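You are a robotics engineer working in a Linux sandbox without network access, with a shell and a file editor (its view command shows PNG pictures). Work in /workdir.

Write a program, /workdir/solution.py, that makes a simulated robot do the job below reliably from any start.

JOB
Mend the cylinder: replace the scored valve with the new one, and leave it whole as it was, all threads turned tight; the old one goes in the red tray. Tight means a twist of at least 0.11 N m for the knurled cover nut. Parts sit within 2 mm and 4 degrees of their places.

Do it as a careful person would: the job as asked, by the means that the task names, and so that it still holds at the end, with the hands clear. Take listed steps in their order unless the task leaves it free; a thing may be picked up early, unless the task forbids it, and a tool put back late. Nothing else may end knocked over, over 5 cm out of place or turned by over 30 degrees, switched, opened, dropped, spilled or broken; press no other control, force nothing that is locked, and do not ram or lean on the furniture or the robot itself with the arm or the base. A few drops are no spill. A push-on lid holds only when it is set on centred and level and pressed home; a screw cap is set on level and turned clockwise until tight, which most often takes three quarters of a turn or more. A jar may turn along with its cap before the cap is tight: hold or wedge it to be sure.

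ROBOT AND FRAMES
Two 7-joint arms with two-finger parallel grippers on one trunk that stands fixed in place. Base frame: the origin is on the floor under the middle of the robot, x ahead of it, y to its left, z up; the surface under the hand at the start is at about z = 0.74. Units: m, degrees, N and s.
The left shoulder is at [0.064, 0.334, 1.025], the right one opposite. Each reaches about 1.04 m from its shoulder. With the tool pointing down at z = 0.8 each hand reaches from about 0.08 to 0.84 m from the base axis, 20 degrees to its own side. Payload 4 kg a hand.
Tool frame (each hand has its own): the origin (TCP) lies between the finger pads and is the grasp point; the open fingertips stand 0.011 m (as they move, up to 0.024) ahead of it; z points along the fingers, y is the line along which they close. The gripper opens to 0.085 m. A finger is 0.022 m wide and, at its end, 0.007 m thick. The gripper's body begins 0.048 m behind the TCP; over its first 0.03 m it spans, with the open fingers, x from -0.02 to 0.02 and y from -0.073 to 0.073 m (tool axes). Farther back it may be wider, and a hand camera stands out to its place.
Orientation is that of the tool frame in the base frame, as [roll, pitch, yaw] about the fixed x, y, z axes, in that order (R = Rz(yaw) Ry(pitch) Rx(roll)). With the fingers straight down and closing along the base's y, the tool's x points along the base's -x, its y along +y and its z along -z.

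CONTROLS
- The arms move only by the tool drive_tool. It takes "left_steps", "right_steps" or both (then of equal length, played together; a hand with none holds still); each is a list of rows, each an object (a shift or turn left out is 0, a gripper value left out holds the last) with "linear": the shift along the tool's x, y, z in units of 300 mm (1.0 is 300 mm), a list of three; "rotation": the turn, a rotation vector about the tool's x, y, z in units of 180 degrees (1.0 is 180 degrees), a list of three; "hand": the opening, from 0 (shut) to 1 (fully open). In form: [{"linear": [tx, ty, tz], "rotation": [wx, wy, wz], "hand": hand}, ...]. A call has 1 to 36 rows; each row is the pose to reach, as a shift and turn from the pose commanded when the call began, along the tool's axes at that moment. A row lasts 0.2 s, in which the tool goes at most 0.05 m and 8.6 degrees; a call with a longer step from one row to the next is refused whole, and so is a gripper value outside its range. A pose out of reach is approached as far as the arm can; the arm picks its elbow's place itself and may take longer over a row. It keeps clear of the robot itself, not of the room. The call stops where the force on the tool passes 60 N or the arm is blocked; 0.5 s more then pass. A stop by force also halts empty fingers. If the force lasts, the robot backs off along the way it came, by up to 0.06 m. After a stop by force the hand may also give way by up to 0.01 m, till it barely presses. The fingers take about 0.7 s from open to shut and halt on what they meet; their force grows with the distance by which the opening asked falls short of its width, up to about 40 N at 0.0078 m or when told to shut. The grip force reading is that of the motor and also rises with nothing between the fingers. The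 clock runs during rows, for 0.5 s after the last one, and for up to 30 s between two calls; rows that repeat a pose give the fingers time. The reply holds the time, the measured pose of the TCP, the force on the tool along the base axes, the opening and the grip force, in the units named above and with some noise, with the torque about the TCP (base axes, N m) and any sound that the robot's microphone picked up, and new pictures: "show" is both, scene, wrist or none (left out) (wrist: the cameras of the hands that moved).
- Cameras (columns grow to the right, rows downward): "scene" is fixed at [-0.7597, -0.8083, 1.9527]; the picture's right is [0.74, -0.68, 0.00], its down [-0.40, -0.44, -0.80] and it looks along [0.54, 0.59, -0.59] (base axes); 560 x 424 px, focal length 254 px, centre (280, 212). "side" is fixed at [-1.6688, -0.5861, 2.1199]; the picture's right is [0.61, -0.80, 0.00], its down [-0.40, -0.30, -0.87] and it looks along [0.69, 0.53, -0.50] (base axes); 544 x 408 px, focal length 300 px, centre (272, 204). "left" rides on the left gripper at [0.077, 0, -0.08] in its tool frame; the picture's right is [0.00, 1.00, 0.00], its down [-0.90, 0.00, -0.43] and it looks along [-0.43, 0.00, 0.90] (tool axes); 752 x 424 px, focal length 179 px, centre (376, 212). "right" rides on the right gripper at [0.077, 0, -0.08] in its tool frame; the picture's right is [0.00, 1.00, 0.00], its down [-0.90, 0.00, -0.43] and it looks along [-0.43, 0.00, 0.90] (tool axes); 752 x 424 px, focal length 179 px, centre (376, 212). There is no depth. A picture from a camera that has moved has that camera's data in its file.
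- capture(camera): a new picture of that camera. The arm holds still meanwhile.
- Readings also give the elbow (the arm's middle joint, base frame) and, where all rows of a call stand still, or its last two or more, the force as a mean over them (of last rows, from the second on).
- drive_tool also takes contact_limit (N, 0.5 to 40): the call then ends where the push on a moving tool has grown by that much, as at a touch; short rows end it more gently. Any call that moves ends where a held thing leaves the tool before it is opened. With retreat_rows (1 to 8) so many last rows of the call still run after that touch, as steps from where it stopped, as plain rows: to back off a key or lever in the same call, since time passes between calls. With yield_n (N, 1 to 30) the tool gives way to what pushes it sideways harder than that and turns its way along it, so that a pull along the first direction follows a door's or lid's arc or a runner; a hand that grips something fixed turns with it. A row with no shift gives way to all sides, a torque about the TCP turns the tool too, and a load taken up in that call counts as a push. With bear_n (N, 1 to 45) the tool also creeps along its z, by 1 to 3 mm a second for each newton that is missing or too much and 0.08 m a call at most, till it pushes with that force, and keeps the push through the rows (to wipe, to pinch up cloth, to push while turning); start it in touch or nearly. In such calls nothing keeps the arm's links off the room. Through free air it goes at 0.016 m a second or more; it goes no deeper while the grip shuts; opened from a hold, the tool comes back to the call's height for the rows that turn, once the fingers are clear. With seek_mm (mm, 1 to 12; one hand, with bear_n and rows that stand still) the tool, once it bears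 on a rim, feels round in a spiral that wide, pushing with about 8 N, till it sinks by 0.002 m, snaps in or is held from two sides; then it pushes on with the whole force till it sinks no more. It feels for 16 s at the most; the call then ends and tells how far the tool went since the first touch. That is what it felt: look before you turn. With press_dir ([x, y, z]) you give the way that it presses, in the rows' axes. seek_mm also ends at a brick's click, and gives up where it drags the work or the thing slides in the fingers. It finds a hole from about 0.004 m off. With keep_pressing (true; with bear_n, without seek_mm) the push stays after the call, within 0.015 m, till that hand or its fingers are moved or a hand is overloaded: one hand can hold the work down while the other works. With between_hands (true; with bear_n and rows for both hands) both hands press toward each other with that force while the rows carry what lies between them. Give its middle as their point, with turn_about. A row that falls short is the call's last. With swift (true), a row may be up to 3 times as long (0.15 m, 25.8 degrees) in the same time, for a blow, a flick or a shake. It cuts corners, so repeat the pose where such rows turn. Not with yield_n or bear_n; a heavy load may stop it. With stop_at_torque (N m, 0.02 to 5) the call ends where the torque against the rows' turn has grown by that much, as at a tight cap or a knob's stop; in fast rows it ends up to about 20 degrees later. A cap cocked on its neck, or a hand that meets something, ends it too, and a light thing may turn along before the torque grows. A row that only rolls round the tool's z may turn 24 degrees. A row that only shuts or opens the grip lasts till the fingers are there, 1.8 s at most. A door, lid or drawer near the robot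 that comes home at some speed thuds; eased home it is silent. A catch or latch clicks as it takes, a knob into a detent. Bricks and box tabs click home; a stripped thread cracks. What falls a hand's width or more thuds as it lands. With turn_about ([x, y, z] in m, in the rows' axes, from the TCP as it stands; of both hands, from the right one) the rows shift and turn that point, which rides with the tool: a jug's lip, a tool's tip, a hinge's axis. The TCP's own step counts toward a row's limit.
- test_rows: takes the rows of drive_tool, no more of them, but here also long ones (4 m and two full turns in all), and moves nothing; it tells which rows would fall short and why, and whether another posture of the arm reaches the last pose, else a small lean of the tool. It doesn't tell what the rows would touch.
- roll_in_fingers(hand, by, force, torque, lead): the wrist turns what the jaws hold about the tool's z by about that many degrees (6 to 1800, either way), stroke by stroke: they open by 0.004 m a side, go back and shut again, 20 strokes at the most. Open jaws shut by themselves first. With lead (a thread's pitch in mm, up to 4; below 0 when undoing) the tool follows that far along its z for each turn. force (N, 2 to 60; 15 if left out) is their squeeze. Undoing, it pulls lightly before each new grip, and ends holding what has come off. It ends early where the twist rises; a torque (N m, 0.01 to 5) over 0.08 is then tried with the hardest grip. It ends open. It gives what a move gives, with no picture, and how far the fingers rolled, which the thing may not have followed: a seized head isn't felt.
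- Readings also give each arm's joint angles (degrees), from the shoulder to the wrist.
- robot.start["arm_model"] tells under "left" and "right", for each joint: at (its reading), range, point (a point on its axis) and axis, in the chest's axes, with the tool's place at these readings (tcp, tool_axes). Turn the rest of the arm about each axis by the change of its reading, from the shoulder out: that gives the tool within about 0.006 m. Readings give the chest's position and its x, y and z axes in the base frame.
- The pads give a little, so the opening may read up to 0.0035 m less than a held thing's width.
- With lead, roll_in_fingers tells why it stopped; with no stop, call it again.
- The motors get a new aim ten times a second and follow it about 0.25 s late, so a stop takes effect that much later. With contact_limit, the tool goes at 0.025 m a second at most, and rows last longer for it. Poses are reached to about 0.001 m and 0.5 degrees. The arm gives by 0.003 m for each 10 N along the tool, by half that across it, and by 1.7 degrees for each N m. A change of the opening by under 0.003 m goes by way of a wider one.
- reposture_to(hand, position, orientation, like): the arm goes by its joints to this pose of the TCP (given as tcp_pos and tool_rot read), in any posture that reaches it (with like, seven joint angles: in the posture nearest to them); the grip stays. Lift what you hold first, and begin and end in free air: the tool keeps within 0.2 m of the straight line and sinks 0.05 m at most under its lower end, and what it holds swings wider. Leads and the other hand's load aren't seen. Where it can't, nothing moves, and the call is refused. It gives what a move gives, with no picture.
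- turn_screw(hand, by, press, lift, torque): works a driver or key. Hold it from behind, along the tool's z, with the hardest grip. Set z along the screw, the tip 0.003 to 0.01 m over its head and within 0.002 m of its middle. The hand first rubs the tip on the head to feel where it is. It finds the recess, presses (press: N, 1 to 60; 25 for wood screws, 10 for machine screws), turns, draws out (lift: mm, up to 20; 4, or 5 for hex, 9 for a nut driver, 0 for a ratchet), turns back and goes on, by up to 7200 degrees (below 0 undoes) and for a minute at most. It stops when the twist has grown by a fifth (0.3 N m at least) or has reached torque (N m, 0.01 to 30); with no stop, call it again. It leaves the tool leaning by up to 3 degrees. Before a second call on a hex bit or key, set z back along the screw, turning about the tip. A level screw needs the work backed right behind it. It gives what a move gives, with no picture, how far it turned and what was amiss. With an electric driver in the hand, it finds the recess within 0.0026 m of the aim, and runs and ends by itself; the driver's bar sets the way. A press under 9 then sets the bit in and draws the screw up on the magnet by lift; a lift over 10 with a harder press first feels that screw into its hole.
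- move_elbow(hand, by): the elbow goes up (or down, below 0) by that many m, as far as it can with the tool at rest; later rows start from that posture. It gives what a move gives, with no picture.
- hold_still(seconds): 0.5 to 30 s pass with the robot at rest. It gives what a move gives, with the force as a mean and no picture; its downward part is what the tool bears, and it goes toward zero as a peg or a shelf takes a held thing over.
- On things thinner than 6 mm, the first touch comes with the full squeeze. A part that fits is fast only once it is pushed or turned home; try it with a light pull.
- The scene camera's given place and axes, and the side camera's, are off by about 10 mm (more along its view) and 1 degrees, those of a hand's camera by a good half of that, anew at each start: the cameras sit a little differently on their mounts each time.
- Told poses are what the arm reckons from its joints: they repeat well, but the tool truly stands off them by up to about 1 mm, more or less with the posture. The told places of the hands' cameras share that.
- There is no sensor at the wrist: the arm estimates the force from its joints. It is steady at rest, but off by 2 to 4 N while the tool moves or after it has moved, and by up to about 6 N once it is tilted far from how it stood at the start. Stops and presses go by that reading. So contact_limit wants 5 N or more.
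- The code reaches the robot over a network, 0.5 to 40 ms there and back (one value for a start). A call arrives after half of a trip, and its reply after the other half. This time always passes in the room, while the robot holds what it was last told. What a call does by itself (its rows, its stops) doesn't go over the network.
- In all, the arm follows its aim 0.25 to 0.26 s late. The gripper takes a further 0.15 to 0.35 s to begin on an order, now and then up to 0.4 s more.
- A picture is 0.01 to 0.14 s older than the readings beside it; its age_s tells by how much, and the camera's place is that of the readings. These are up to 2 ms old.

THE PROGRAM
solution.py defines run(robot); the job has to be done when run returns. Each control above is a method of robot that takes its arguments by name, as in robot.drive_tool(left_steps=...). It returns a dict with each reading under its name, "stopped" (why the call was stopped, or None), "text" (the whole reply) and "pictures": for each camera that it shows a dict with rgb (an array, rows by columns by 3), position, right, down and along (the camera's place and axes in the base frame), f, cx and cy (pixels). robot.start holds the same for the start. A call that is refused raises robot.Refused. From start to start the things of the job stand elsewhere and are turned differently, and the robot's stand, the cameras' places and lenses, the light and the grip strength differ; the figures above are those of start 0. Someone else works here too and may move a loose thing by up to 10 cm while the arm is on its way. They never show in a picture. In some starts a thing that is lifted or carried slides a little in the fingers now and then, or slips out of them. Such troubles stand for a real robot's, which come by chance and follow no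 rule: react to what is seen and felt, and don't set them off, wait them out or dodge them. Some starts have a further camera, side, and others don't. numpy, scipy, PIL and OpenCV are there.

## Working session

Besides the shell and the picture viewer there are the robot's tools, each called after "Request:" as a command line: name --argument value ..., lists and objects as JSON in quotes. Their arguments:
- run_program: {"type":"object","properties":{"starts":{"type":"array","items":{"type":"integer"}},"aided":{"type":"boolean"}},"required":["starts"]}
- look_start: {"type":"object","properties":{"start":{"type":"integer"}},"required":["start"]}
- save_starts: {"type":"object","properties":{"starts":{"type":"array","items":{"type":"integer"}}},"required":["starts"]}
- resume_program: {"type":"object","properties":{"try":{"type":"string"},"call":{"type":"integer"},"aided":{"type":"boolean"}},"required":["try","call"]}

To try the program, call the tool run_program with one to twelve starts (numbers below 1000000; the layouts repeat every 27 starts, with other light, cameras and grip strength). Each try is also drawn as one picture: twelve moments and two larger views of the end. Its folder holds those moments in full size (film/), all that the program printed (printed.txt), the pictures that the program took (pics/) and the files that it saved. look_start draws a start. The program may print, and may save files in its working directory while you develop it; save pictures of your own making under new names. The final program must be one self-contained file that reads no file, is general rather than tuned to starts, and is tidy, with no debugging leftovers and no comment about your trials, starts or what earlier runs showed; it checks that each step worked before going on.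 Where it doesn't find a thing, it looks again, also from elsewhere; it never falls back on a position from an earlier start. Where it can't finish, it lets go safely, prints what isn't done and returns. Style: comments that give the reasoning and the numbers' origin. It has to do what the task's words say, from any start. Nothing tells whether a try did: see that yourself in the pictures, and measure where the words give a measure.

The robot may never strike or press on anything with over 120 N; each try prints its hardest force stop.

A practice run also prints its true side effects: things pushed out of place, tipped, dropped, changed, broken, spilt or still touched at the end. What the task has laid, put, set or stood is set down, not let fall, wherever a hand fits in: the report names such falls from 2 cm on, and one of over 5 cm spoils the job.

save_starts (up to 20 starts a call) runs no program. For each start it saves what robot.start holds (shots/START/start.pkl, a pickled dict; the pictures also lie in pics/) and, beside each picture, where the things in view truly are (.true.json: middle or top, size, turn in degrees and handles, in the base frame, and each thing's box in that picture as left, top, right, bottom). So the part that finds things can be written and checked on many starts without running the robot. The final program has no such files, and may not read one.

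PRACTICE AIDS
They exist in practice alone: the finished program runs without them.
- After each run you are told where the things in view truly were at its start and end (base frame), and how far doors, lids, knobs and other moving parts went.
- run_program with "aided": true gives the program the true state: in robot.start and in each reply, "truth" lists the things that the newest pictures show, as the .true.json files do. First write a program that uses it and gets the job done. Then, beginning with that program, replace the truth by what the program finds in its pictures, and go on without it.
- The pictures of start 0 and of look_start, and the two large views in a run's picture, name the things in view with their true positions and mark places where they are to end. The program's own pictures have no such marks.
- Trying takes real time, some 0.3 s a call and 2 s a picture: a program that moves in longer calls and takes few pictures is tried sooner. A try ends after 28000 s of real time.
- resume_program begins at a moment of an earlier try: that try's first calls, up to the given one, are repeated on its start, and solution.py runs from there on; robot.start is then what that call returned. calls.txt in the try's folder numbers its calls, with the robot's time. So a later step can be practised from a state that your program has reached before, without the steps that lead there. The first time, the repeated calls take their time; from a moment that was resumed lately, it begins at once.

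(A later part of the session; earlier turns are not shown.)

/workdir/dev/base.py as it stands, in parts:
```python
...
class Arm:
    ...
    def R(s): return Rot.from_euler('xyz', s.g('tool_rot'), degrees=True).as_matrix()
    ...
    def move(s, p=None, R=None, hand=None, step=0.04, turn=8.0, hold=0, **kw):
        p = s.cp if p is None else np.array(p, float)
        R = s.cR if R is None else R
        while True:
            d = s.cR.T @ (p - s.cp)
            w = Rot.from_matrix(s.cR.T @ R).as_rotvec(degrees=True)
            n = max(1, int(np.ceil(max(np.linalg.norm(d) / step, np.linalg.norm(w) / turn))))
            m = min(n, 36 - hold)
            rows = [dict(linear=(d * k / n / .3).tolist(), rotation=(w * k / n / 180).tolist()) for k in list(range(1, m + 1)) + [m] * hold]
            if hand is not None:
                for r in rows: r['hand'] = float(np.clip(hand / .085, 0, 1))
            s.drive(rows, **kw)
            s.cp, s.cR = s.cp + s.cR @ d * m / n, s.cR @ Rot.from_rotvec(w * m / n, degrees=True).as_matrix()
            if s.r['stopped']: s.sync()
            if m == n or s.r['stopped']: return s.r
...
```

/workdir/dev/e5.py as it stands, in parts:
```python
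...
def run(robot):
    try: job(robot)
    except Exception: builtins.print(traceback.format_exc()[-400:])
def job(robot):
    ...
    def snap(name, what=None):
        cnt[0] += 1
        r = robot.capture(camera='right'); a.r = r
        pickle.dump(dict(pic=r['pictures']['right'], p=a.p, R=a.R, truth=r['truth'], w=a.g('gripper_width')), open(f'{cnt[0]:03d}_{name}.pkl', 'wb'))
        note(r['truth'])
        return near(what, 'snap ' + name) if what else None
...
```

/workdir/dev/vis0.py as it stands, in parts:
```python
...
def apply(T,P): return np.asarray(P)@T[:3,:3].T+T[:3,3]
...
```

Request:
run_program --starts '[1,2,3,4,5,6,7,8,10,11,16,24]' --aided true

```text
start 1: the program ran to its end; ended at 15 s after 9 calls; force stops 0; side effects: none; picture: runs/010_start1/film.png
truly, at the start (base frame, m): new valve middle [0.638, -0.381, 0.75], turned -145.0 degrees; steam chest cover middle [0.6, -0.52, 0.847], turned -90.0 degrees; knurled cover nut middle [0.566, -0.478, 0.846], turned -90.0 degrees; knurled cover nut middle [0.633, -0.479, 0.846], turned -90.0 degrees; knurled cover nut middle [0.567, -0.561, 0.846], turned -90.0 degrees; knurled cover nut middle [0.634, -0.562, 0.846], turned -90.0 degrees; worn tray top [0.474, -0.549, 0.744], turned -169.0 degrees; red tray middle [0.474, -0.549, 0.751], turned -169.0 degrees; steam chest leaflet middle [0.81, -0.527, 0.873], turned -86.0 degrees
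truly, at the end (base frame, m): new valve middle [0.638, -0.381, 0.75], turned -145.0 degrees; steam chest cover middle [0.6, -0.52, 0.847], turned -90.0 degrees; knurled cover nut middle [0.566, -0.478, 0.846], turned -90.0 degrees; knurled cover nut middle [0.633, -0.479, 0.846], turned -90.0 degrees; knurled cover nut middle [0.567, -0.561, 0.846], turned -90.0 degrees; knurled cover nut middle [0.634, -0.562, 0.846], turned -90.0 degrees; worn tray top [0.474, -0.549, 0.744], turned -169.0 degrees; steam chest leaflet middle [0.81, -0.527, 0.873], turned -86.0 degrees; red tray middle [0.474, -0.549, 0.751], turned -169.0 degrees; firebar middle [0.524, 0.25, 0.761], turned -90.0 degrees; firebar middle [0.546, 0.25, 0.761], turned -90.0 degrees; firebar middle [0.568, 0.25, 0.761], turned -90.0 degrees; ashpan middle [0.581, -0.154, 0.766], turned -90.0 degrees; firebar middle [0.59, 0.25, 0.761], turned -90.0 degrees; firebar middle [0.612, 0.25, 0.761], turned -90.0 degrees; firebar rest middle [0.601, 0.25, 0.752], turned -90.0 degrees
'gripper_width')), open(f'{cnt[0]:03d}_{name}.pkl', 'wb'))
                                                   ^^^
  File "solution.py", line 22, in p
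    def p(s): return np.array(s.g('tcp_pos'), float)
                              ~~~^^^^^^^^^^^
  File "solution.py", line 20, in g
    def g(s, k): return s.r[f'{s.side}_{k}']
                        ~~~^^^^^^^^^^^^^^^^^
KeyError: 'right_tcp_pos'

start 2: the program ran to its end; ended at 14 s after 7 calls; force stops 0; side effects: none; picture: runs/010_start2/film.png
truly, at the start (base frame, m): new valve middle [0.5, -0.276, 0.75], turned 70.0 degrees; steam chest cover middle [0.55, -0.47, 0.847], turned -90.0 degrees; knurled cover nut middle [0.517, -0.428, 0.846], turned -90.0 degrees; knurled cover nut middle [0.584, -0.428, 0.846], turned -90.0 degrees; knurled cover nut middle [0.517, -0.511, 0.846], turned -90.0 degrees; knurled cover nut middle [0.584, -0.511, 0.846], turned -90.0 degrees; worn tray top [0.545, -0.645, 0.744], turned -90.0 degrees; red tray middle [0.545, -0.645, 0.751], turned -90.0 degrees; ashpan middle [0.531, -0.104, 0.766], turned -90.0 degrees; steam chest leaflet middle [0.813, -0.507, 0.873], turned -74.0 degrees
truly, at the end (base frame, m): new valve middle [0.5, -0.276, 0.75], turned 70.0 degrees; steam chest cover middle [0.55, -0.47, 0.847], turned -90.0 degrees; knurled cover nut middle [0.517, -0.428, 0.846], turned -90.0 degrees; knurled cover nut middle [0.584, -0.428, 0.846], turned -90.0 degrees; knurled cover nut middle [0.517, -0.511, 0.846], turned -90.0 degrees; knurled cover nut middle [0.584, -0.511, 0.846], turned -90.0 degrees; worn tray top [0.545, -0.645, 0.744], turned -90.0 degrees; firebar middle [0.474, 0.3, 0.761], turned -90.0 degrees; firebar middle [0.496, 0.3, 0.761], turned -90.0 degrees; firebar middle [0.518, 0.3, 0.761], turned -90.0 degrees; firebar middle [0.54, 0.3, 0.761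], turned -90.0 degrees; firebar middle [0.562, 0.3, 0.761], turned -90.0 degrees; ashpan middle [0.531, -0.104, 0.766], turned -90.0 degrees; steam chest leaflet middle [0.813, -0.507, 0.873], turned -74.0 degrees; firebar rest middle [0.551, 0.3, 0.752], turned -90.0 degrees; copper fire ring middle [0.683, -0.1, 0.752], turned -90.0 degrees
'gripper_width')), open(f'{cnt[0]:03d}_{name}.pkl', 'wb'))
                                                   ^^^
  File "solution.py", line 22, in p
    def p(s): return np.array(s.g('tcp_pos'), float)
                              ~~~^^^^^^^^^^^
  File "solution.py", line 20, in g
    def g(s, k): return s.r[f'{s.side}_{k}']
                        ~~~^^^^^^^^^^^^^^^^^
KeyError: 'right_tcp_pos'

start 3: the program ran to its end; ended at 13 s after 7 calls; force stops 0; side effects: none; picture: runs/010_start3/film.png
truly, at the start (base frame, m): new valve middle [0.532, -0.282, 0.75], turned -38.0 degrees; steam chest cover middle [0.55, -0.47, 0.847], turned -90.0 degrees; knurled cover nut middle [0.517, -0.428, 0.846], turned -90.0 degrees; knurled cover nut middle [0.584, -0.428, 0.846], turned -90.0 degrees; knurled cover nut middle [0.517, -0.511, 0.846], turned -90.0 degrees; knurled cover nut middle [0.584, -0.511, 0.846], turned -90.0 degrees; worn tray top [0.431, -0.475, 0.744], turned -87.0 degrees; ashpan middle [0.531, -0.104, 0.766], turned -90.0 degrees; copper fire ring middle [0.683, -0.1, 0.752], turned -90.0 degrees; red tray middle [0.431, -0.475, 0.751], turned -87.0 degrees; steel fire arch middle [0.666, 0.078, 0.763], turned 0.0 degrees; damper middle [0.661, 0.172, 0.754], turned -90.0 degrees; steam chest leaflet middle [0.806, -0.523, 0.873], turned -74.0 degrees; grate leaflet middle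 [0.885, 0.1, 0.873], turned -90.0 degrees
truly, at the end (base frame, m): new valve middle [0.532, -0.282, 0.75], turned -38.0 degrees; steam chest cover middle [0.55, -0.47, 0.847], turned -90.0 degrees; knurled cover nut middle [0.517, -0.428, 0.846], turned -90.0 degrees; knurled cover nut middle [0.584, -0.428, 0.846], turned -90.0 degrees; knurled cover nut middle [0.517, -0.511, 0.846], turned -90.0 degrees; knurled cover nut middle [0.584, -0.511, 0.846], turned -90.0 degrees; worn tray top [0.431, -0.475, 0.744], turned -87.0 degrees; red tray middle [0.431, -0.475, 0.751], turned -87.0 degrees; firebar middle [0.474, 0.3, 0.761], turned -90.0 degrees; firebar middle [0.496, 0.3, 0.761], turned -90.0 degrees; firebar middle [0.518, 0.3, 0.761], turned -90.0 degrees; firebar middle [0.54, 0.3, 0.761], turned -90.0 degrees; firebar middle [0.562, 0.3, 0.761], turned -90.0 degrees; ashpan middle [0.531, -0.104, 0.766], turned -90.0 degrees; firebar rest middle [0.551, 0.3, 0.752], turned -90.0 degrees; steam chest leaflet middle [0.806, -0.523, 0.873], turned -74.0 degrees
'gripper_width')), open(f'{cnt[0]:03d}_{name}.pkl', 'wb'))
                                                   ^^^
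  File "solution.py", line 22, in p
    def p(s): return np.array(s.g('tcp_pos'), float)
                              ~~~^^^^^^^^^^^
  File "solution.py", line 20, in g
    def g(s, k): return s.r[f'{s.side}_{k}']
                        ~~~^^^^^^^^^^^^^^^^^
KeyError: 'right_tcp_pos'

start 4: the program ran to its end; ended at 16 s after 9 calls; force stops 0; side effects: none; picture: runs/010_start4/film.png
truly, at the start (base frame, m): new valve middle [0.654, -0.315, 0.75], turned 71.0 degrees; steam chest cover middle [0.55, -0.47, 0.847], turned -90.0 degrees; knurled cover nut middle [0.517, -0.428, 0.846], turned -90.0 degrees; knurled cover nut middle [0.584, -0.428, 0.846], turned -90.0 degrees; knurled cover nut middle [0.517, -0.511, 0.846], turned -90.0 degrees; knurled cover nut middle [0.584, -0.511, 0.846], turned -90.0 degrees; worn tray top [0.523, -0.606, 0.744], turned -177.0 degrees; ashpan middle [0.531, -0.104, 0.766], turned -90.0 degrees; red tray middle [0.523, -0.606, 0.751], turned -177.0 degrees; copper fire ring middle [0.683, -0.1, 0.752], turned -90.0 degrees; steel fire arch middle [0.666, 0.078, 0.763], turned 0.0 degrees
truly, at the end (base frame, m): new valve middle [0.654, -0.315, 0.75], turned 71.0 degrees; steam chest cover middle [0.55, -0.47, 0.847], turned -90.0 degrees; knurled cover nut middle [0.517, -0.428, 0.846], turned -90.0 degrees; knurled cover nut middle [0.584, -0.428, 0.846], turned -90.0 degrees; knurled cover nut middle [0.517, -0.511, 0.846], turned -90.0 degrees; knurled cover nut middle [0.584, -0.511, 0.846], turned -90.0 degrees; worn tray top [0.523, -0.606, 0.744], turned -177.0 degrees; firebar middle [0.474, 0.3, 0.761], turned -90.0 degrees; firebar middle [0.496, 0.3, 0.761], turned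 -90.0 degrees; firebar middle [0.518, 0.3, 0.761], turned -90.0 degrees; firebar middle [0.54, 0.3, 0.761], turned -90.0 degrees; firebar middle [0.562, 0.3, 0.761], turned -90.0 degrees; ashpan middle [0.531, -0.104, 0.766], turned -90.0 degrees; steam chest leaflet middle [0.838, -0.445, 0.873], turned -99.0 degrees; firebar rest middle [0.551, 0.3, 0.752], turned -90.0 degrees; red tray middle [0.523, -0.606, 0.751], turned -177.0 degrees
'gripper_width')), open(f'{cnt[0]:03d}_{name}.pkl', 'wb'))
                                                   ^^^
  File "solution.py", line 22, in p
    def p(s): return np.array(s.g('tcp_pos'), float)
                              ~~~^^^^^^^^^^^
  File "solution.py", line 20, in g
    def g(s, k): return s.r[f'{s.side}_{k}']
                        ~~~^^^^^^^^^^^^^^^^^
KeyError: 'right_tcp_pos'

start 5: the program ran to its end; ended at 16 s after 9 calls; force stops 0; side effects: none; picture: runs/010_start5/film.png
truly, at the start (base frame, m): new valve middle [0.345, -0.471, 0.75], turned 156.0 degrees; steam chest cover middle [0.55, -0.47, 0.847], turned -90.0 degrees; knurled cover nut middle [0.517, -0.428, 0.846], turned -90.0 degrees; knurled cover nut middle [0.584, -0.428, 0.846], turned -90.0 degrees; knurled cover nut middle [0.517, -0.511, 0.846], turned -90.0 degrees; knurled cover nut middle [0.584, -0.511, 0.846], turned -90.0 degrees; worn tray top [0.545, -0.645, 0.744], turned -90.0 degrees; red tray middle [0.545, -0.645, 0.751], turned -90.0 degrees; ashpan middle [0.531, -0.104, 0.766], turned -90.0 degrees; steel fire arch middle [0.666, 0.078, 0.763], turned 0.0 degrees
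truly, at the end (base frame, m): new valve middle [0.345, -0.471, 0.75], turned 156.0 degrees; steam chest cover middle [0.55, -0.47, 0.847], turned -90.0 degrees; knurled cover nut middle [0.517, -0.428, 0.846], turned -90.0 degrees; knurled cover nut middle [0.584, -0.428, 0.846], turned -90.0 degrees; knurled cover nut middle [0.517, -0.511, 0.846], turned -90.0 degrees; knurled cover nut middle [0.584, -0.511, 0.846], turned -90.0 degrees; worn tray top [0.545, -0.645, 0.744], turned -90.0 degrees; firebar middle [0.474, 0.3, 0.761], turned -90.0 degrees; firebar middle [0.496, 0.3, 0.761], turned -90.0 degrees; firebar middle [0.518, 0.3, 0.761], turned -90.0 degrees; firebar middle [0.54, 0.3, 0.761], turned -90.0 degrees; firebar middle [0.562, 0.3, 0.761], turned -90.0 degrees; ashpan middle [0.531, -0.104, 0.766], turned -90.0 degrees; firebar rest middle [0.551, 0.3, 0.752], turned -90.0 degrees; copper fire ring middle [0.683, -0.1, 0.752], turned -90.0 degrees; red tray middle [0.545, -0.645, 0.751], turned -90.0 degrees
'gripper_width')), open(f'{cnt[0]:03d}_{name}.pkl', 'wb'))
                                                   ^^^
  File "solution.py", line 22, in p
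    def p(s): return np.array(s.g('tcp_pos'), float)
                              ~~~^^^^^^^^^^^
  File "solution.py", line 20, in g
    def g(s, k): return s.r[f'{s.side}_{k}']
                        ~~~^^^^^^^^^^^^^^^^^
KeyError: 'right_tcp_pos'

start 6: the program ran to its end; ended at 16 s after 9 calls; force stops 0; side effects: none; picture: runs/010_start6/film.png
truly, at the start (base frame, m): new valve middle [0.406, -0.558, 0.75], turned -174.0 degrees; steam chest cover middle [0.6, -0.47, 0.847], turned -90.0 degrees; knurled cover nut middle [0.567, -0.428, 0.846], turned -90.0 degrees; knurled cover nut middle [0.634, -0.428, 0.846], turned -90.0 degrees; knurled cover nut middle [0.567, -0.511, 0.846], turned -90.0 degrees; knurled cover nut middle [0.634, -0.511, 0.846], turned -90.0 degrees; worn tray top [0.627, -0.605, 0.744], turned -165.0 degrees; red tray middle [0.627, -0.605, 0.751], turned -165.0 degrees; ashpan middle [0.581, -0.104, 0.766], turned -90.0 degrees; steam chest leaflet middle [0.848, -0.452, 0.873], turned -86.0 degrees
truly, at the end (base frame, m): new valve middle [0.406, -0.558, 0.75], turned -174.0 degrees; steam chest cover middle [0.6, -0.47, 0.847], turned -90.0 degrees; knurled cover nut middle [0.567, -0.428, 0.846], turned -90.0 degrees; knurled cover nut middle [0.634, -0.428, 0.846], turned -90.0 degrees; knurled cover nut middle [0.567, -0.511, 0.846], turned -90.0 degrees; knurled cover nut middle [0.634, -0.511, 0.846], turned -90.0 degrees; worn tray top [0.627, -0.605, 0.744], turned -165.0 degrees; steam chest leaflet middle [0.848, -0.452, 0.873], turned -86.0 degrees; firebar middle [0.524, 0.3, 0.761], turned -90.0 degrees; firebar middle [0.546, 0.3, 0.761], turned -90.0 degrees; firebar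 middle [0.568, 0.3, 0.761], turned -90.0 degrees; ashpan middle [0.581, -0.104, 0.766], turned -90.0 degrees; firebar middle [0.59, 0.3, 0.761], turned -90.0 degrees; red tray middle [0.627, -0.605, 0.751], turned -165.0 degrees; firebar middle [0.612, 0.3, 0.761], turned -90.0 degrees; firebar rest middle [0.601, 0.3, 0.752], turned -90.0 degrees
'gripper_width')), open(f'{cnt[0]:03d}_{name}.pkl', 'wb'))
                                                   ^^^
  File "solution.py", line 22, in p
    def p(s): return np.array(s.g('tcp_pos'), float)
                              ~~~^^^^^^^^^^^
  File "solution.py", line 20, in g
    def g(s, k): return s.r[f'{s.side}_{k}']
                        ~~~^^^^^^^^^^^^^^^^^
KeyError: 'right_tcp_pos'

start 7: the program ran to its end; ended at 15 s after 7 calls; force stops 0; side effects: none; picture: runs/010_start7/film.png
truly, at the start (base frame, m): new valve middle [0.501, -0.343, 0.75], turned 32.0 degrees; steam chest cover middle [0.55, -0.47, 0.847], turned -90.0 degrees; knurled cover nut middle [0.516, -0.428, 0.846], turned -90.0 degrees; knurled cover nut middle [0.583, -0.429, 0.846], turned -90.0 degrees; knurled cover nut middle [0.517, -0.511, 0.846], turned -90.0 degrees; knurled cover nut middle [0.584, -0.512, 0.846], turned -90.0 degrees; worn tray top [0.477, -0.595, 0.744], turned 149.0 degrees; ashpan middle [0.531, -0.104, 0.766], turned -90.0 degrees; copper fire ring middle [0.683, -0.1, 0.752], turned -90.0 degrees; steel fire arch middle [0.666, 0.078, 0.763], turned 0.0 degrees; red tray middle [0.477, -0.595, 0.751], turned 149.0 degrees; damper middle [0.661, 0.171, 0.754], turned -90.0 degrees; grate leaflet middle [0.885, 0.1, 0.873], turned -90.0 degrees
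truly, at the end (base frame, m): new valve middle [0.501, -0.343, 0.75], turned 32.0 degrees; steam chest cover middle [0.55, -0.47, 0.847], turned -90.0 degrees; knurled cover nut middle [0.516, -0.428, 0.846], turned -90.0 degrees; knurled cover nut middle [0.583, -0.429, 0.846], turned -90.0 degrees; knurled cover nut middle [0.517, -0.511, 0.846], turned -90.0 degrees; knurled cover nut middle [0.584, -0.512, 0.846], turned -90.0 degrees; worn tray top [0.477, -0.595, 0.744], turned 149.0 degrees; firebar middle [0.474, 0.3, 0.761], turned -90.0 degrees; firebar middle [0.496, 0.3, 0.761], turned -90.0 degrees; firebar middle [0.518, 0.3, 0.761], turned -90.0 degrees; firebar middle [0.54, 0.3, 0.761], turned -90.0 degrees; firebar middle [0.562, 0.3, 0.761], turned -90.0 degrees; ashpan middle [0.531, -0.104, 0.766], turned -90.0 degrees; red tray middle [0.477, -0.595, 0.751], turned 149.0 degrees; firebar rest middle [0.551, 0.3, 0.752], turned -90.0 degrees; copper fire ring middle [0.683, -0.1, 0.752], turned -90.0 degrees
'gripper_width')), open(f'{cnt[0]:03d}_{name}.pkl', 'wb'))
                                                   ^^^
  File "solution.py", line 22, in p
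    def p(s): return np.array(s.g('tcp_pos'), float)
                              ~~~^^^^^^^^^^^
  File "solution.py", line 20, in g
    def g(s, k): return s.r[f'{s.side}_{k}']
                        ~~~^^^^^^^^^^^^^^^^^
KeyError: 'right_tcp_pos'

start 8: the program ran to its end; ended at 12 s after 7 calls; force stops 0; side effects: none; picture: runs/010_start8/film.png
truly, at the start (base frame, m): new valve middle [0.644, -0.336, 0.75], turned -136.0 degrees; steam chest cover middle [0.65, -0.47, 0.847], turned -90.0 degrees; knurled cover nut middle [0.617, -0.428, 0.846], turned -90.0 degrees; knurled cover nut middle [0.684, -0.428, 0.846], turned -90.0 degrees; knurled cover nut middle [0.617, -0.511, 0.846], turned -90.0 degrees; knurled cover nut middle [0.684, -0.511, 0.846], turned -90.0 degrees; worn tray top [0.645, -0.645, 0.744], turned -90.0 degrees; red tray middle [0.645, -0.645, 0.751], turned -90.0 degrees; ashpan middle [0.631, -0.104, 0.766], turned -90.0 degrees
truly, at the end (base frame, m): new valve middle [0.644, -0.336, 0.75], turned -136.0 degrees; steam chest cover middle [0.65, -0.47, 0.847], turned -90.0 degrees; knurled cover nut middle [0.617, -0.428, 0.846], turned -90.0 degrees; knurled cover nut middle [0.684, -0.428, 0.846], turned -90.0 degrees; knurled cover nut middle [0.617, -0.511, 0.846], turned -90.0 degrees; knurled cover nut middle [0.684, -0.511, 0.846], turned -90.0 degrees; worn tray top [0.645, -0.645, 0.744], turned -90.0 degrees; ashpan middle [0.631, -0.104, 0.766], turned -90.0 degrees; firebar middle [0.574, 0.3, 0.761], turned -90.0 degrees; firebar middle [0.596, 0.3, 0.761], turned -90.0 degrees; firebar middle [0.618, 0.3, 0.761], turned -90.0 degrees; copper fire ring middle [0.783, -0.1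, 0.752], turned -90.0 degrees; firebar middle [0.64, 0.3, 0.761], turned -90.0 degrees; red tray middle [0.645, -0.645, 0.751], turned -90.0 degrees; steam chest leaflet middle [0.959, -0.503, 0.873], turned -90.0 degrees; firebar middle [0.662, 0.3, 0.761], turned -90.0 degrees
'gripper_width')), open(f'{cnt[0]:03d}_{name}.pkl', 'wb'))
                                                   ^^^
  File "solution.py", line 22, in p
    def p(s): return np.array(s.g('tcp_pos'), float)
                              ~~~^^^^^^^^^^^
  File "solution.py", line 20, in g
    def g(s, k): return s.r[f'{s.side}_{k}']
                        ~~~^^^^^^^^^^^^^^^^^
KeyError: 'right_tcp_pos'

start 10: the program ran to its end; ended at 14 s after 9 calls; force stops 0; side effects: none; picture: runs/010_start10/film.png
truly, at the start (base frame, m): new valve middle [0.568, -0.314, 0.75], turned 12.0 degrees; steam chest cover middle [0.55, -0.47, 0.847], turned -90.0 degrees; knurled cover nut middle [0.517, -0.428, 0.846], turned -90.0 degrees; knurled cover nut middle [0.584, -0.428, 0.846], turned -90.0 degrees; knurled cover nut middle [0.517, -0.511, 0.846], turned -90.0 degrees; knurled cover nut middle [0.584, -0.511, 0.846], turned -90.0 degrees; worn tray top [0.545, -0.645, 0.744], turned -90.0 degrees; ashpan middle [0.531, -0.104, 0.766], turned -90.0 degrees
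truly, at the end (base frame, m): new valve middle [0.568, -0.314, 0.75], turned 12.0 degrees; steam chest cover middle [0.55, -0.47, 0.847], turned -90.0 degrees; knurled cover nut middle [0.517, -0.428, 0.846], turned -90.0 degrees; knurled cover nut middle [0.584, -0.428, 0.846], turned -90.0 degrees; knurled cover nut middle [0.517, -0.511, 0.846], turned -90.0 degrees; knurled cover nut middle [0.584, -0.511, 0.846], turned -90.0 degrees; worn tray top [0.545, -0.645, 0.744], turned -90.0 degrees; firebar middle [0.474, 0.3, 0.761], turned -90.0 degrees; firebar middle [0.496, 0.3, 0.761], turned -90.0 degrees; firebar middle [0.518, 0.3, 0.761], turned -90.0 degrees; firebar middle [0.54, 0.3, 0.761], turned -90.0 degrees; steam chest leaflet middle [0.829, -0.412, 0.873], turned -89.0 degrees; firebar middle [0.562, 0.3, 0.761], turned -90.0 degrees; ashpan middle [0.531, -0.104, 0.766], turned -90.0 degrees; firebar rest middle [0.551, 0.3, 0.752], turned -90.0 degrees; copper fire ring middle [0.683, -0.1, 0.752], turned -90.0 degrees
'gripper_width')), open(f'{cnt[0]:03d}_{name}.pkl', 'wb'))
                                                   ^^^
  File "solution.py", line 22, in p
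    def p(s): return np.array(s.g('tcp_pos'), float)
                              ~~~^^^^^^^^^^^
  File "solution.py", line 20, in g
    def g(s, k): return s.r[f'{s.side}_{k}']
                        ~~~^^^^^^^^^^^^^^^^^
KeyError: 'right_tcp_pos'

start 11: the program ran to its end; ended at 13 s after 7 calls; force stops 0; side effects: none; picture: runs/010_start11/film.png
truly, at the start (base frame, m): new valve middle [0.32, -0.547, 0.75], turned 50.0 degrees; steam chest cover middle [0.55, -0.47, 0.847], turned -90.0 degrees; knurled cover nut middle [0.517, -0.428, 0.846], turned -90.0 degrees; knurled cover nut middle [0.584, -0.428, 0.846], turned -90.0 degrees; knurled cover nut middle [0.517, -0.511, 0.846], turned -90.0 degrees; knurled cover nut middle [0.584, -0.511, 0.846], turned -90.0 degrees; worn tray top [0.682, -0.523, 0.744], turned -10.0 degrees; ashpan middle [0.531, -0.104, 0.766], turned -90.0 degrees
truly, at the end (base frame, m): new valve middle [0.32, -0.547, 0.75], turned 50.0 degrees; steam chest cover middle [0.55, -0.47, 0.847], turned -90.0 degrees; knurled cover nut middle [0.517, -0.428, 0.846], turned -90.0 degrees; knurled cover nut middle [0.584, -0.428, 0.846], turned -90.0 degrees; knurled cover nut middle [0.517, -0.511, 0.846], turned -90.0 degrees; knurled cover nut middle [0.584, -0.511, 0.846], turned -90.0 degrees; worn tray top [0.682, -0.523, 0.744], turned -10.0 degrees; firebar middle [0.474, 0.3, 0.761], turned -90.0 degrees; firebar middle [0.496, 0.3, 0.761], turned -90.0 degrees; firebar middle [0.518, 0.3, 0.761], turned -90.0 degrees; firebar middle [0.54, 0.3, 0.761], turned -90.0 degrees; red tray middle [0.682, -0.523, 0.751], turned -10.0 degrees; firebar middle [0.562, 0.3, 0.761], turned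 -90.0 degrees; ashpan middle [0.531, -0.104, 0.766], turned -90.0 degrees; firebar rest middle [0.551, 0.3, 0.752], turned -90.0 degrees; copper fire ring middle [0.683, -0.1, 0.752], turned -90.0 degrees
'gripper_width')), open(f'{cnt[0]:03d}_{name}.pkl', 'wb'))
                                                   ^^^
  File "solution.py", line 22, in p
    def p(s): return np.array(s.g('tcp_pos'), float)
                              ~~~^^^^^^^^^^^
  File "solution.py", line 20, in g
    def g(s, k): return s.r[f'{s.side}_{k}']
                        ~~~^^^^^^^^^^^^^^^^^
KeyError: 'right_tcp_pos'

start 16: the program ran to its end; ended at 12 s after 7 calls; force stops 0; side effects: none; picture: runs/010_start16/film.png
truly, at the start (base frame, m): new valve middle [0.679, -0.374, 0.75], turned 119.0 degrees; steam chest cover middle [0.55, -0.47, 0.847], turned -90.0 degrees; knurled cover nut middle [0.517, -0.428, 0.846], turned -90.0 degrees; knurled cover nut middle [0.584, -0.428, 0.846], turned -90.0 degrees; knurled cover nut middle [0.517, -0.511, 0.846], turned -90.0 degrees; knurled cover nut middle [0.584, -0.511, 0.846], turned -90.0 degrees; worn tray top [0.545, -0.645, 0.744], turned -90.0 degrees; ashpan middle [0.531, -0.104, 0.766], turned -90.0 degrees; copper fire ring middle [0.683, -0.1, 0.752], turned -90.0 degrees; steel fire arch middle [0.666, 0.078, 0.763], turned 0.0 degrees
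truly, at the end (base frame, m): new valve middle [0.679, -0.374, 0.75], turned 119.0 degrees; steam chest cover middle [0.55, -0.47, 0.847], turned -90.0 degrees; knurled cover nut middle [0.517, -0.428, 0.846], turned -90.0 degrees; knurled cover nut middle [0.584, -0.428, 0.846], turned -90.0 degrees; knurled cover nut middle [0.517, -0.511, 0.846], turned -90.0 degrees; knurled cover nut middle [0.584, -0.511, 0.846], turned -90.0 degrees; worn tray top [0.545, -0.645, 0.744], turned -90.0 degrees; firebar middle [0.474, 0.3, 0.761], turned -90.0 degrees; firebar middle [0.496, 0.3, 0.761], turned -90.0 degrees; firebar middle [0.518, 0.3, 0.761], turned -90.0 degrees; firebar middle [0.54, 0.3, 0.761], turned -90.0 degrees; firebar middle [0.562, 0.3, 0.761], turned -90.0 degrees; ashpan middle [0.531, -0.104, 0.766], turned -90.0 degrees; firebar rest middle [0.551, 0.3, 0.752], turned -90.0 degrees; copper fire ring middle [0.683, -0.1, 0.752], turned -90.0 degrees; red tray middle [0.545, -0.645, 0.751], turned -90.0 degrees
'gripper_width')), open(f'{cnt[0]:03d}_{name}.pkl', 'wb'))
                                                   ^^^
  File "solution.py", line 22, in p
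    def p(s): return np.array(s.g('tcp_pos'), float)
                              ~~~^^^^^^^^^^^
  File "solution.py", line 20, in g
    def g(s, k): return s.r[f'{s.side}_{k}']
                        ~~~^^^^^^^^^^^^^^^^^
KeyError: 'right_tcp_pos'

start 24: the program ran to its end; ended at 16 s after 9 calls; force stops 0; side effects: none; picture: runs/010_start24/film.png
truly, at the start (base frame, m): new valve middle [0.692, -0.603, 0.75], turned -19.0 degrees; steam chest cover middle [0.65, -0.47, 0.847], turned -90.0 degrees; knurled cover nut middle [0.617, -0.428, 0.846], turned -90.0 degrees; knurled cover nut middle [0.684, -0.428, 0.846], turned -90.0 degrees; knurled cover nut middle [0.617, -0.511, 0.846], turned -90.0 degrees; knurled cover nut middle [0.684, -0.511, 0.846], turned -90.0 degrees; worn tray top [0.606, -0.315, 0.744], turned -58.0 degrees; ashpan middle [0.631, -0.104, 0.766], turned -90.0 degrees; red tray middle [0.606, -0.315, 0.751], turned -58.0 degrees
truly, at the end (base frame, m): new valve middle [0.692, -0.603, 0.75], turned -19.0 degrees; steam chest cover middle [0.65, -0.47, 0.847], turned -90.0 degrees; knurled cover nut middle [0.617, -0.428, 0.846], turned -90.0 degrees; knurled cover nut middle [0.684, -0.428, 0.846], turned -90.0 degrees; knurled cover nut middle [0.617, -0.511, 0.846], turned -90.0 degrees; knurled cover nut middle [0.684, -0.511, 0.846], turned -90.0 degrees; worn tray top [0.606, -0.315, 0.744], turned -58.0 degrees; red tray middle [0.606, -0.315, 0.751], turned -58.0 degrees; steam chest leaflet middle [0.898, -0.489, 0.873], turned -91.0 degrees; ashpan middle [0.631, -0.104, 0.766], turned -90.0 degrees; firebar middle [0.574, 0.3, 0.761], turned -90.0 degrees; firebar middle [0.596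, 0.3, 0.761], turned -90.0 degrees; firebar middle [0.618, 0.3, 0.761], turned -90.0 degrees; copper fire ring middle [0.783, -0.1, 0.752], turned -90.0 degrees; firebar middle [0.64, 0.3, 0.761], turned -90.0 degrees; firebar middle [0.662, 0.3, 0.761], turned -90.0 degrees
'gripper_width')), open(f'{cnt[0]:03d}_{name}.pkl', 'wb'))
                                                   ^^^
  File "solution.py", line 22, in p
    def p(s): return np.array(s.g('tcp_pos'), float)
                              ~~~^^^^^^^^^^^
  File "solution.py", line 20, in g
    def g(s, k): return s.r[f'{s.side}_{k}']
                        ~~~^^^^^^^^^^^^^^^^^
KeyError: 'right_tcp_pos'
```

```bash
cd /workdir; sed -i "s/r = robot.capture(camera='right'); a.r = r$/r = robot.capture(camera='right'); a.r['truth'] = r['truth']/" dev/e5.py; cat runs/010_start{1,4}/log.txt | cut -c1-250; cat dev/base.py dev/e5.py > solution.py; mkdir -p /tmp/mock && cd /tmp/mock && python3 - <<'EOF'
import pickle,json,numpy as np
from scipy.spatial.transform import Rotation as Rot
st=pickle.load(open('/workdir/shots/0/start.pkl','rb')); st['truth']=json.load(open('/workdir/shots/0/pics/000_right.true.json'))['things']
class Rb:
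    start=st; p=np.array(st['right_tcp_pos']); R=Rot.from_euler('xyz',st['right_tool_rot'],degrees=True)
    def rep(s,**k): return dict(st,right_tcp_pos=list(s.p),right_tool_rot=list(s.R.as_euler('xyz',degrees=True)))
    def drive_tool(s,right_steps=None,left_steps=None,**k):
        assert 1<=len(right_steps or left_steps)<=36; json.dumps(right_steps)
        if right_steps:
            r=right_steps[-1]; s.p=s.p+s.R.apply(np.array(r.get('linear',[0,0,0]))*.3); s.R=s.R*Rot.from_rotvec(np.array(r.get('rotation',[0,0,0]))*np.pi)
        return s.rep()
    hold_still=roll_in_fingers=move_elbow=rep
    def capture(s,camera): return dict(pictures={'right':0},truth=st['truth'])
exec(open('/workdir/solution.py').read()); run(Rb())
EOF
ls /tmp/mock | tail -3
```

```text
left t 2.9 [0.4004, 0.2497, 1.1006] [180.0, 0.0, 180.0] F [-0.6, -0.7, 0.3] M [-0.15, -0.06, -0.12] w 0.0851 0.1 j [22.6, 4.8, 10.6, 91.5, -0.9, 83.8, 168.0] stop: None
elbow 5.9 [0.176, -0.58, 1.3429] [0.196, -0.4362, 1.409] t 8.6 [0.4894, -0.5377, 1.0413] [-179.9, -0.2, -0.2] F [-1.4, -0.6, -0.8] M [0.08, -0.08, -0.16] w 0.0851 0.0 j [-36.1, 24.5, -15.8, 77.2, 6.4, 79.1, 20.3] stop: None
  err [-0.2  0.6 -0.3]
  err [ 0.6 -0.5  0.1]
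left t 2.5 [0.4001, 0.2498, 1.1001] [-179.7, -0.1, -179.8] F [0.4, -0.7, -2.1] M [-0.27, 0.04, -0.11] w 0.0853 0.1 j [10.6, 5.1, -2.5, 91.2, -0.1, 83.8, 166.8] stop: None
elbow 5.7 [0.062, -0.531, 1.3951] [0.079, -0.4421, 1.43] t 7.4 [0.3757, -0.5389, 1.0914] [-179.8, 0.1, 0.0] F [0.4, 0.3, -0.9] M [0.18, 0.23, 0.0] w 0.0853 0.0 j [-76.5, 16.4, -56.9, 86.6, 13.6, 84.5, 19.3] stop: None
  err [-0.3 -0.2 -0.4]
  err [0.3 0.3 0.8]
082_tight3.pkl
083_end.pkl
log.txt
```

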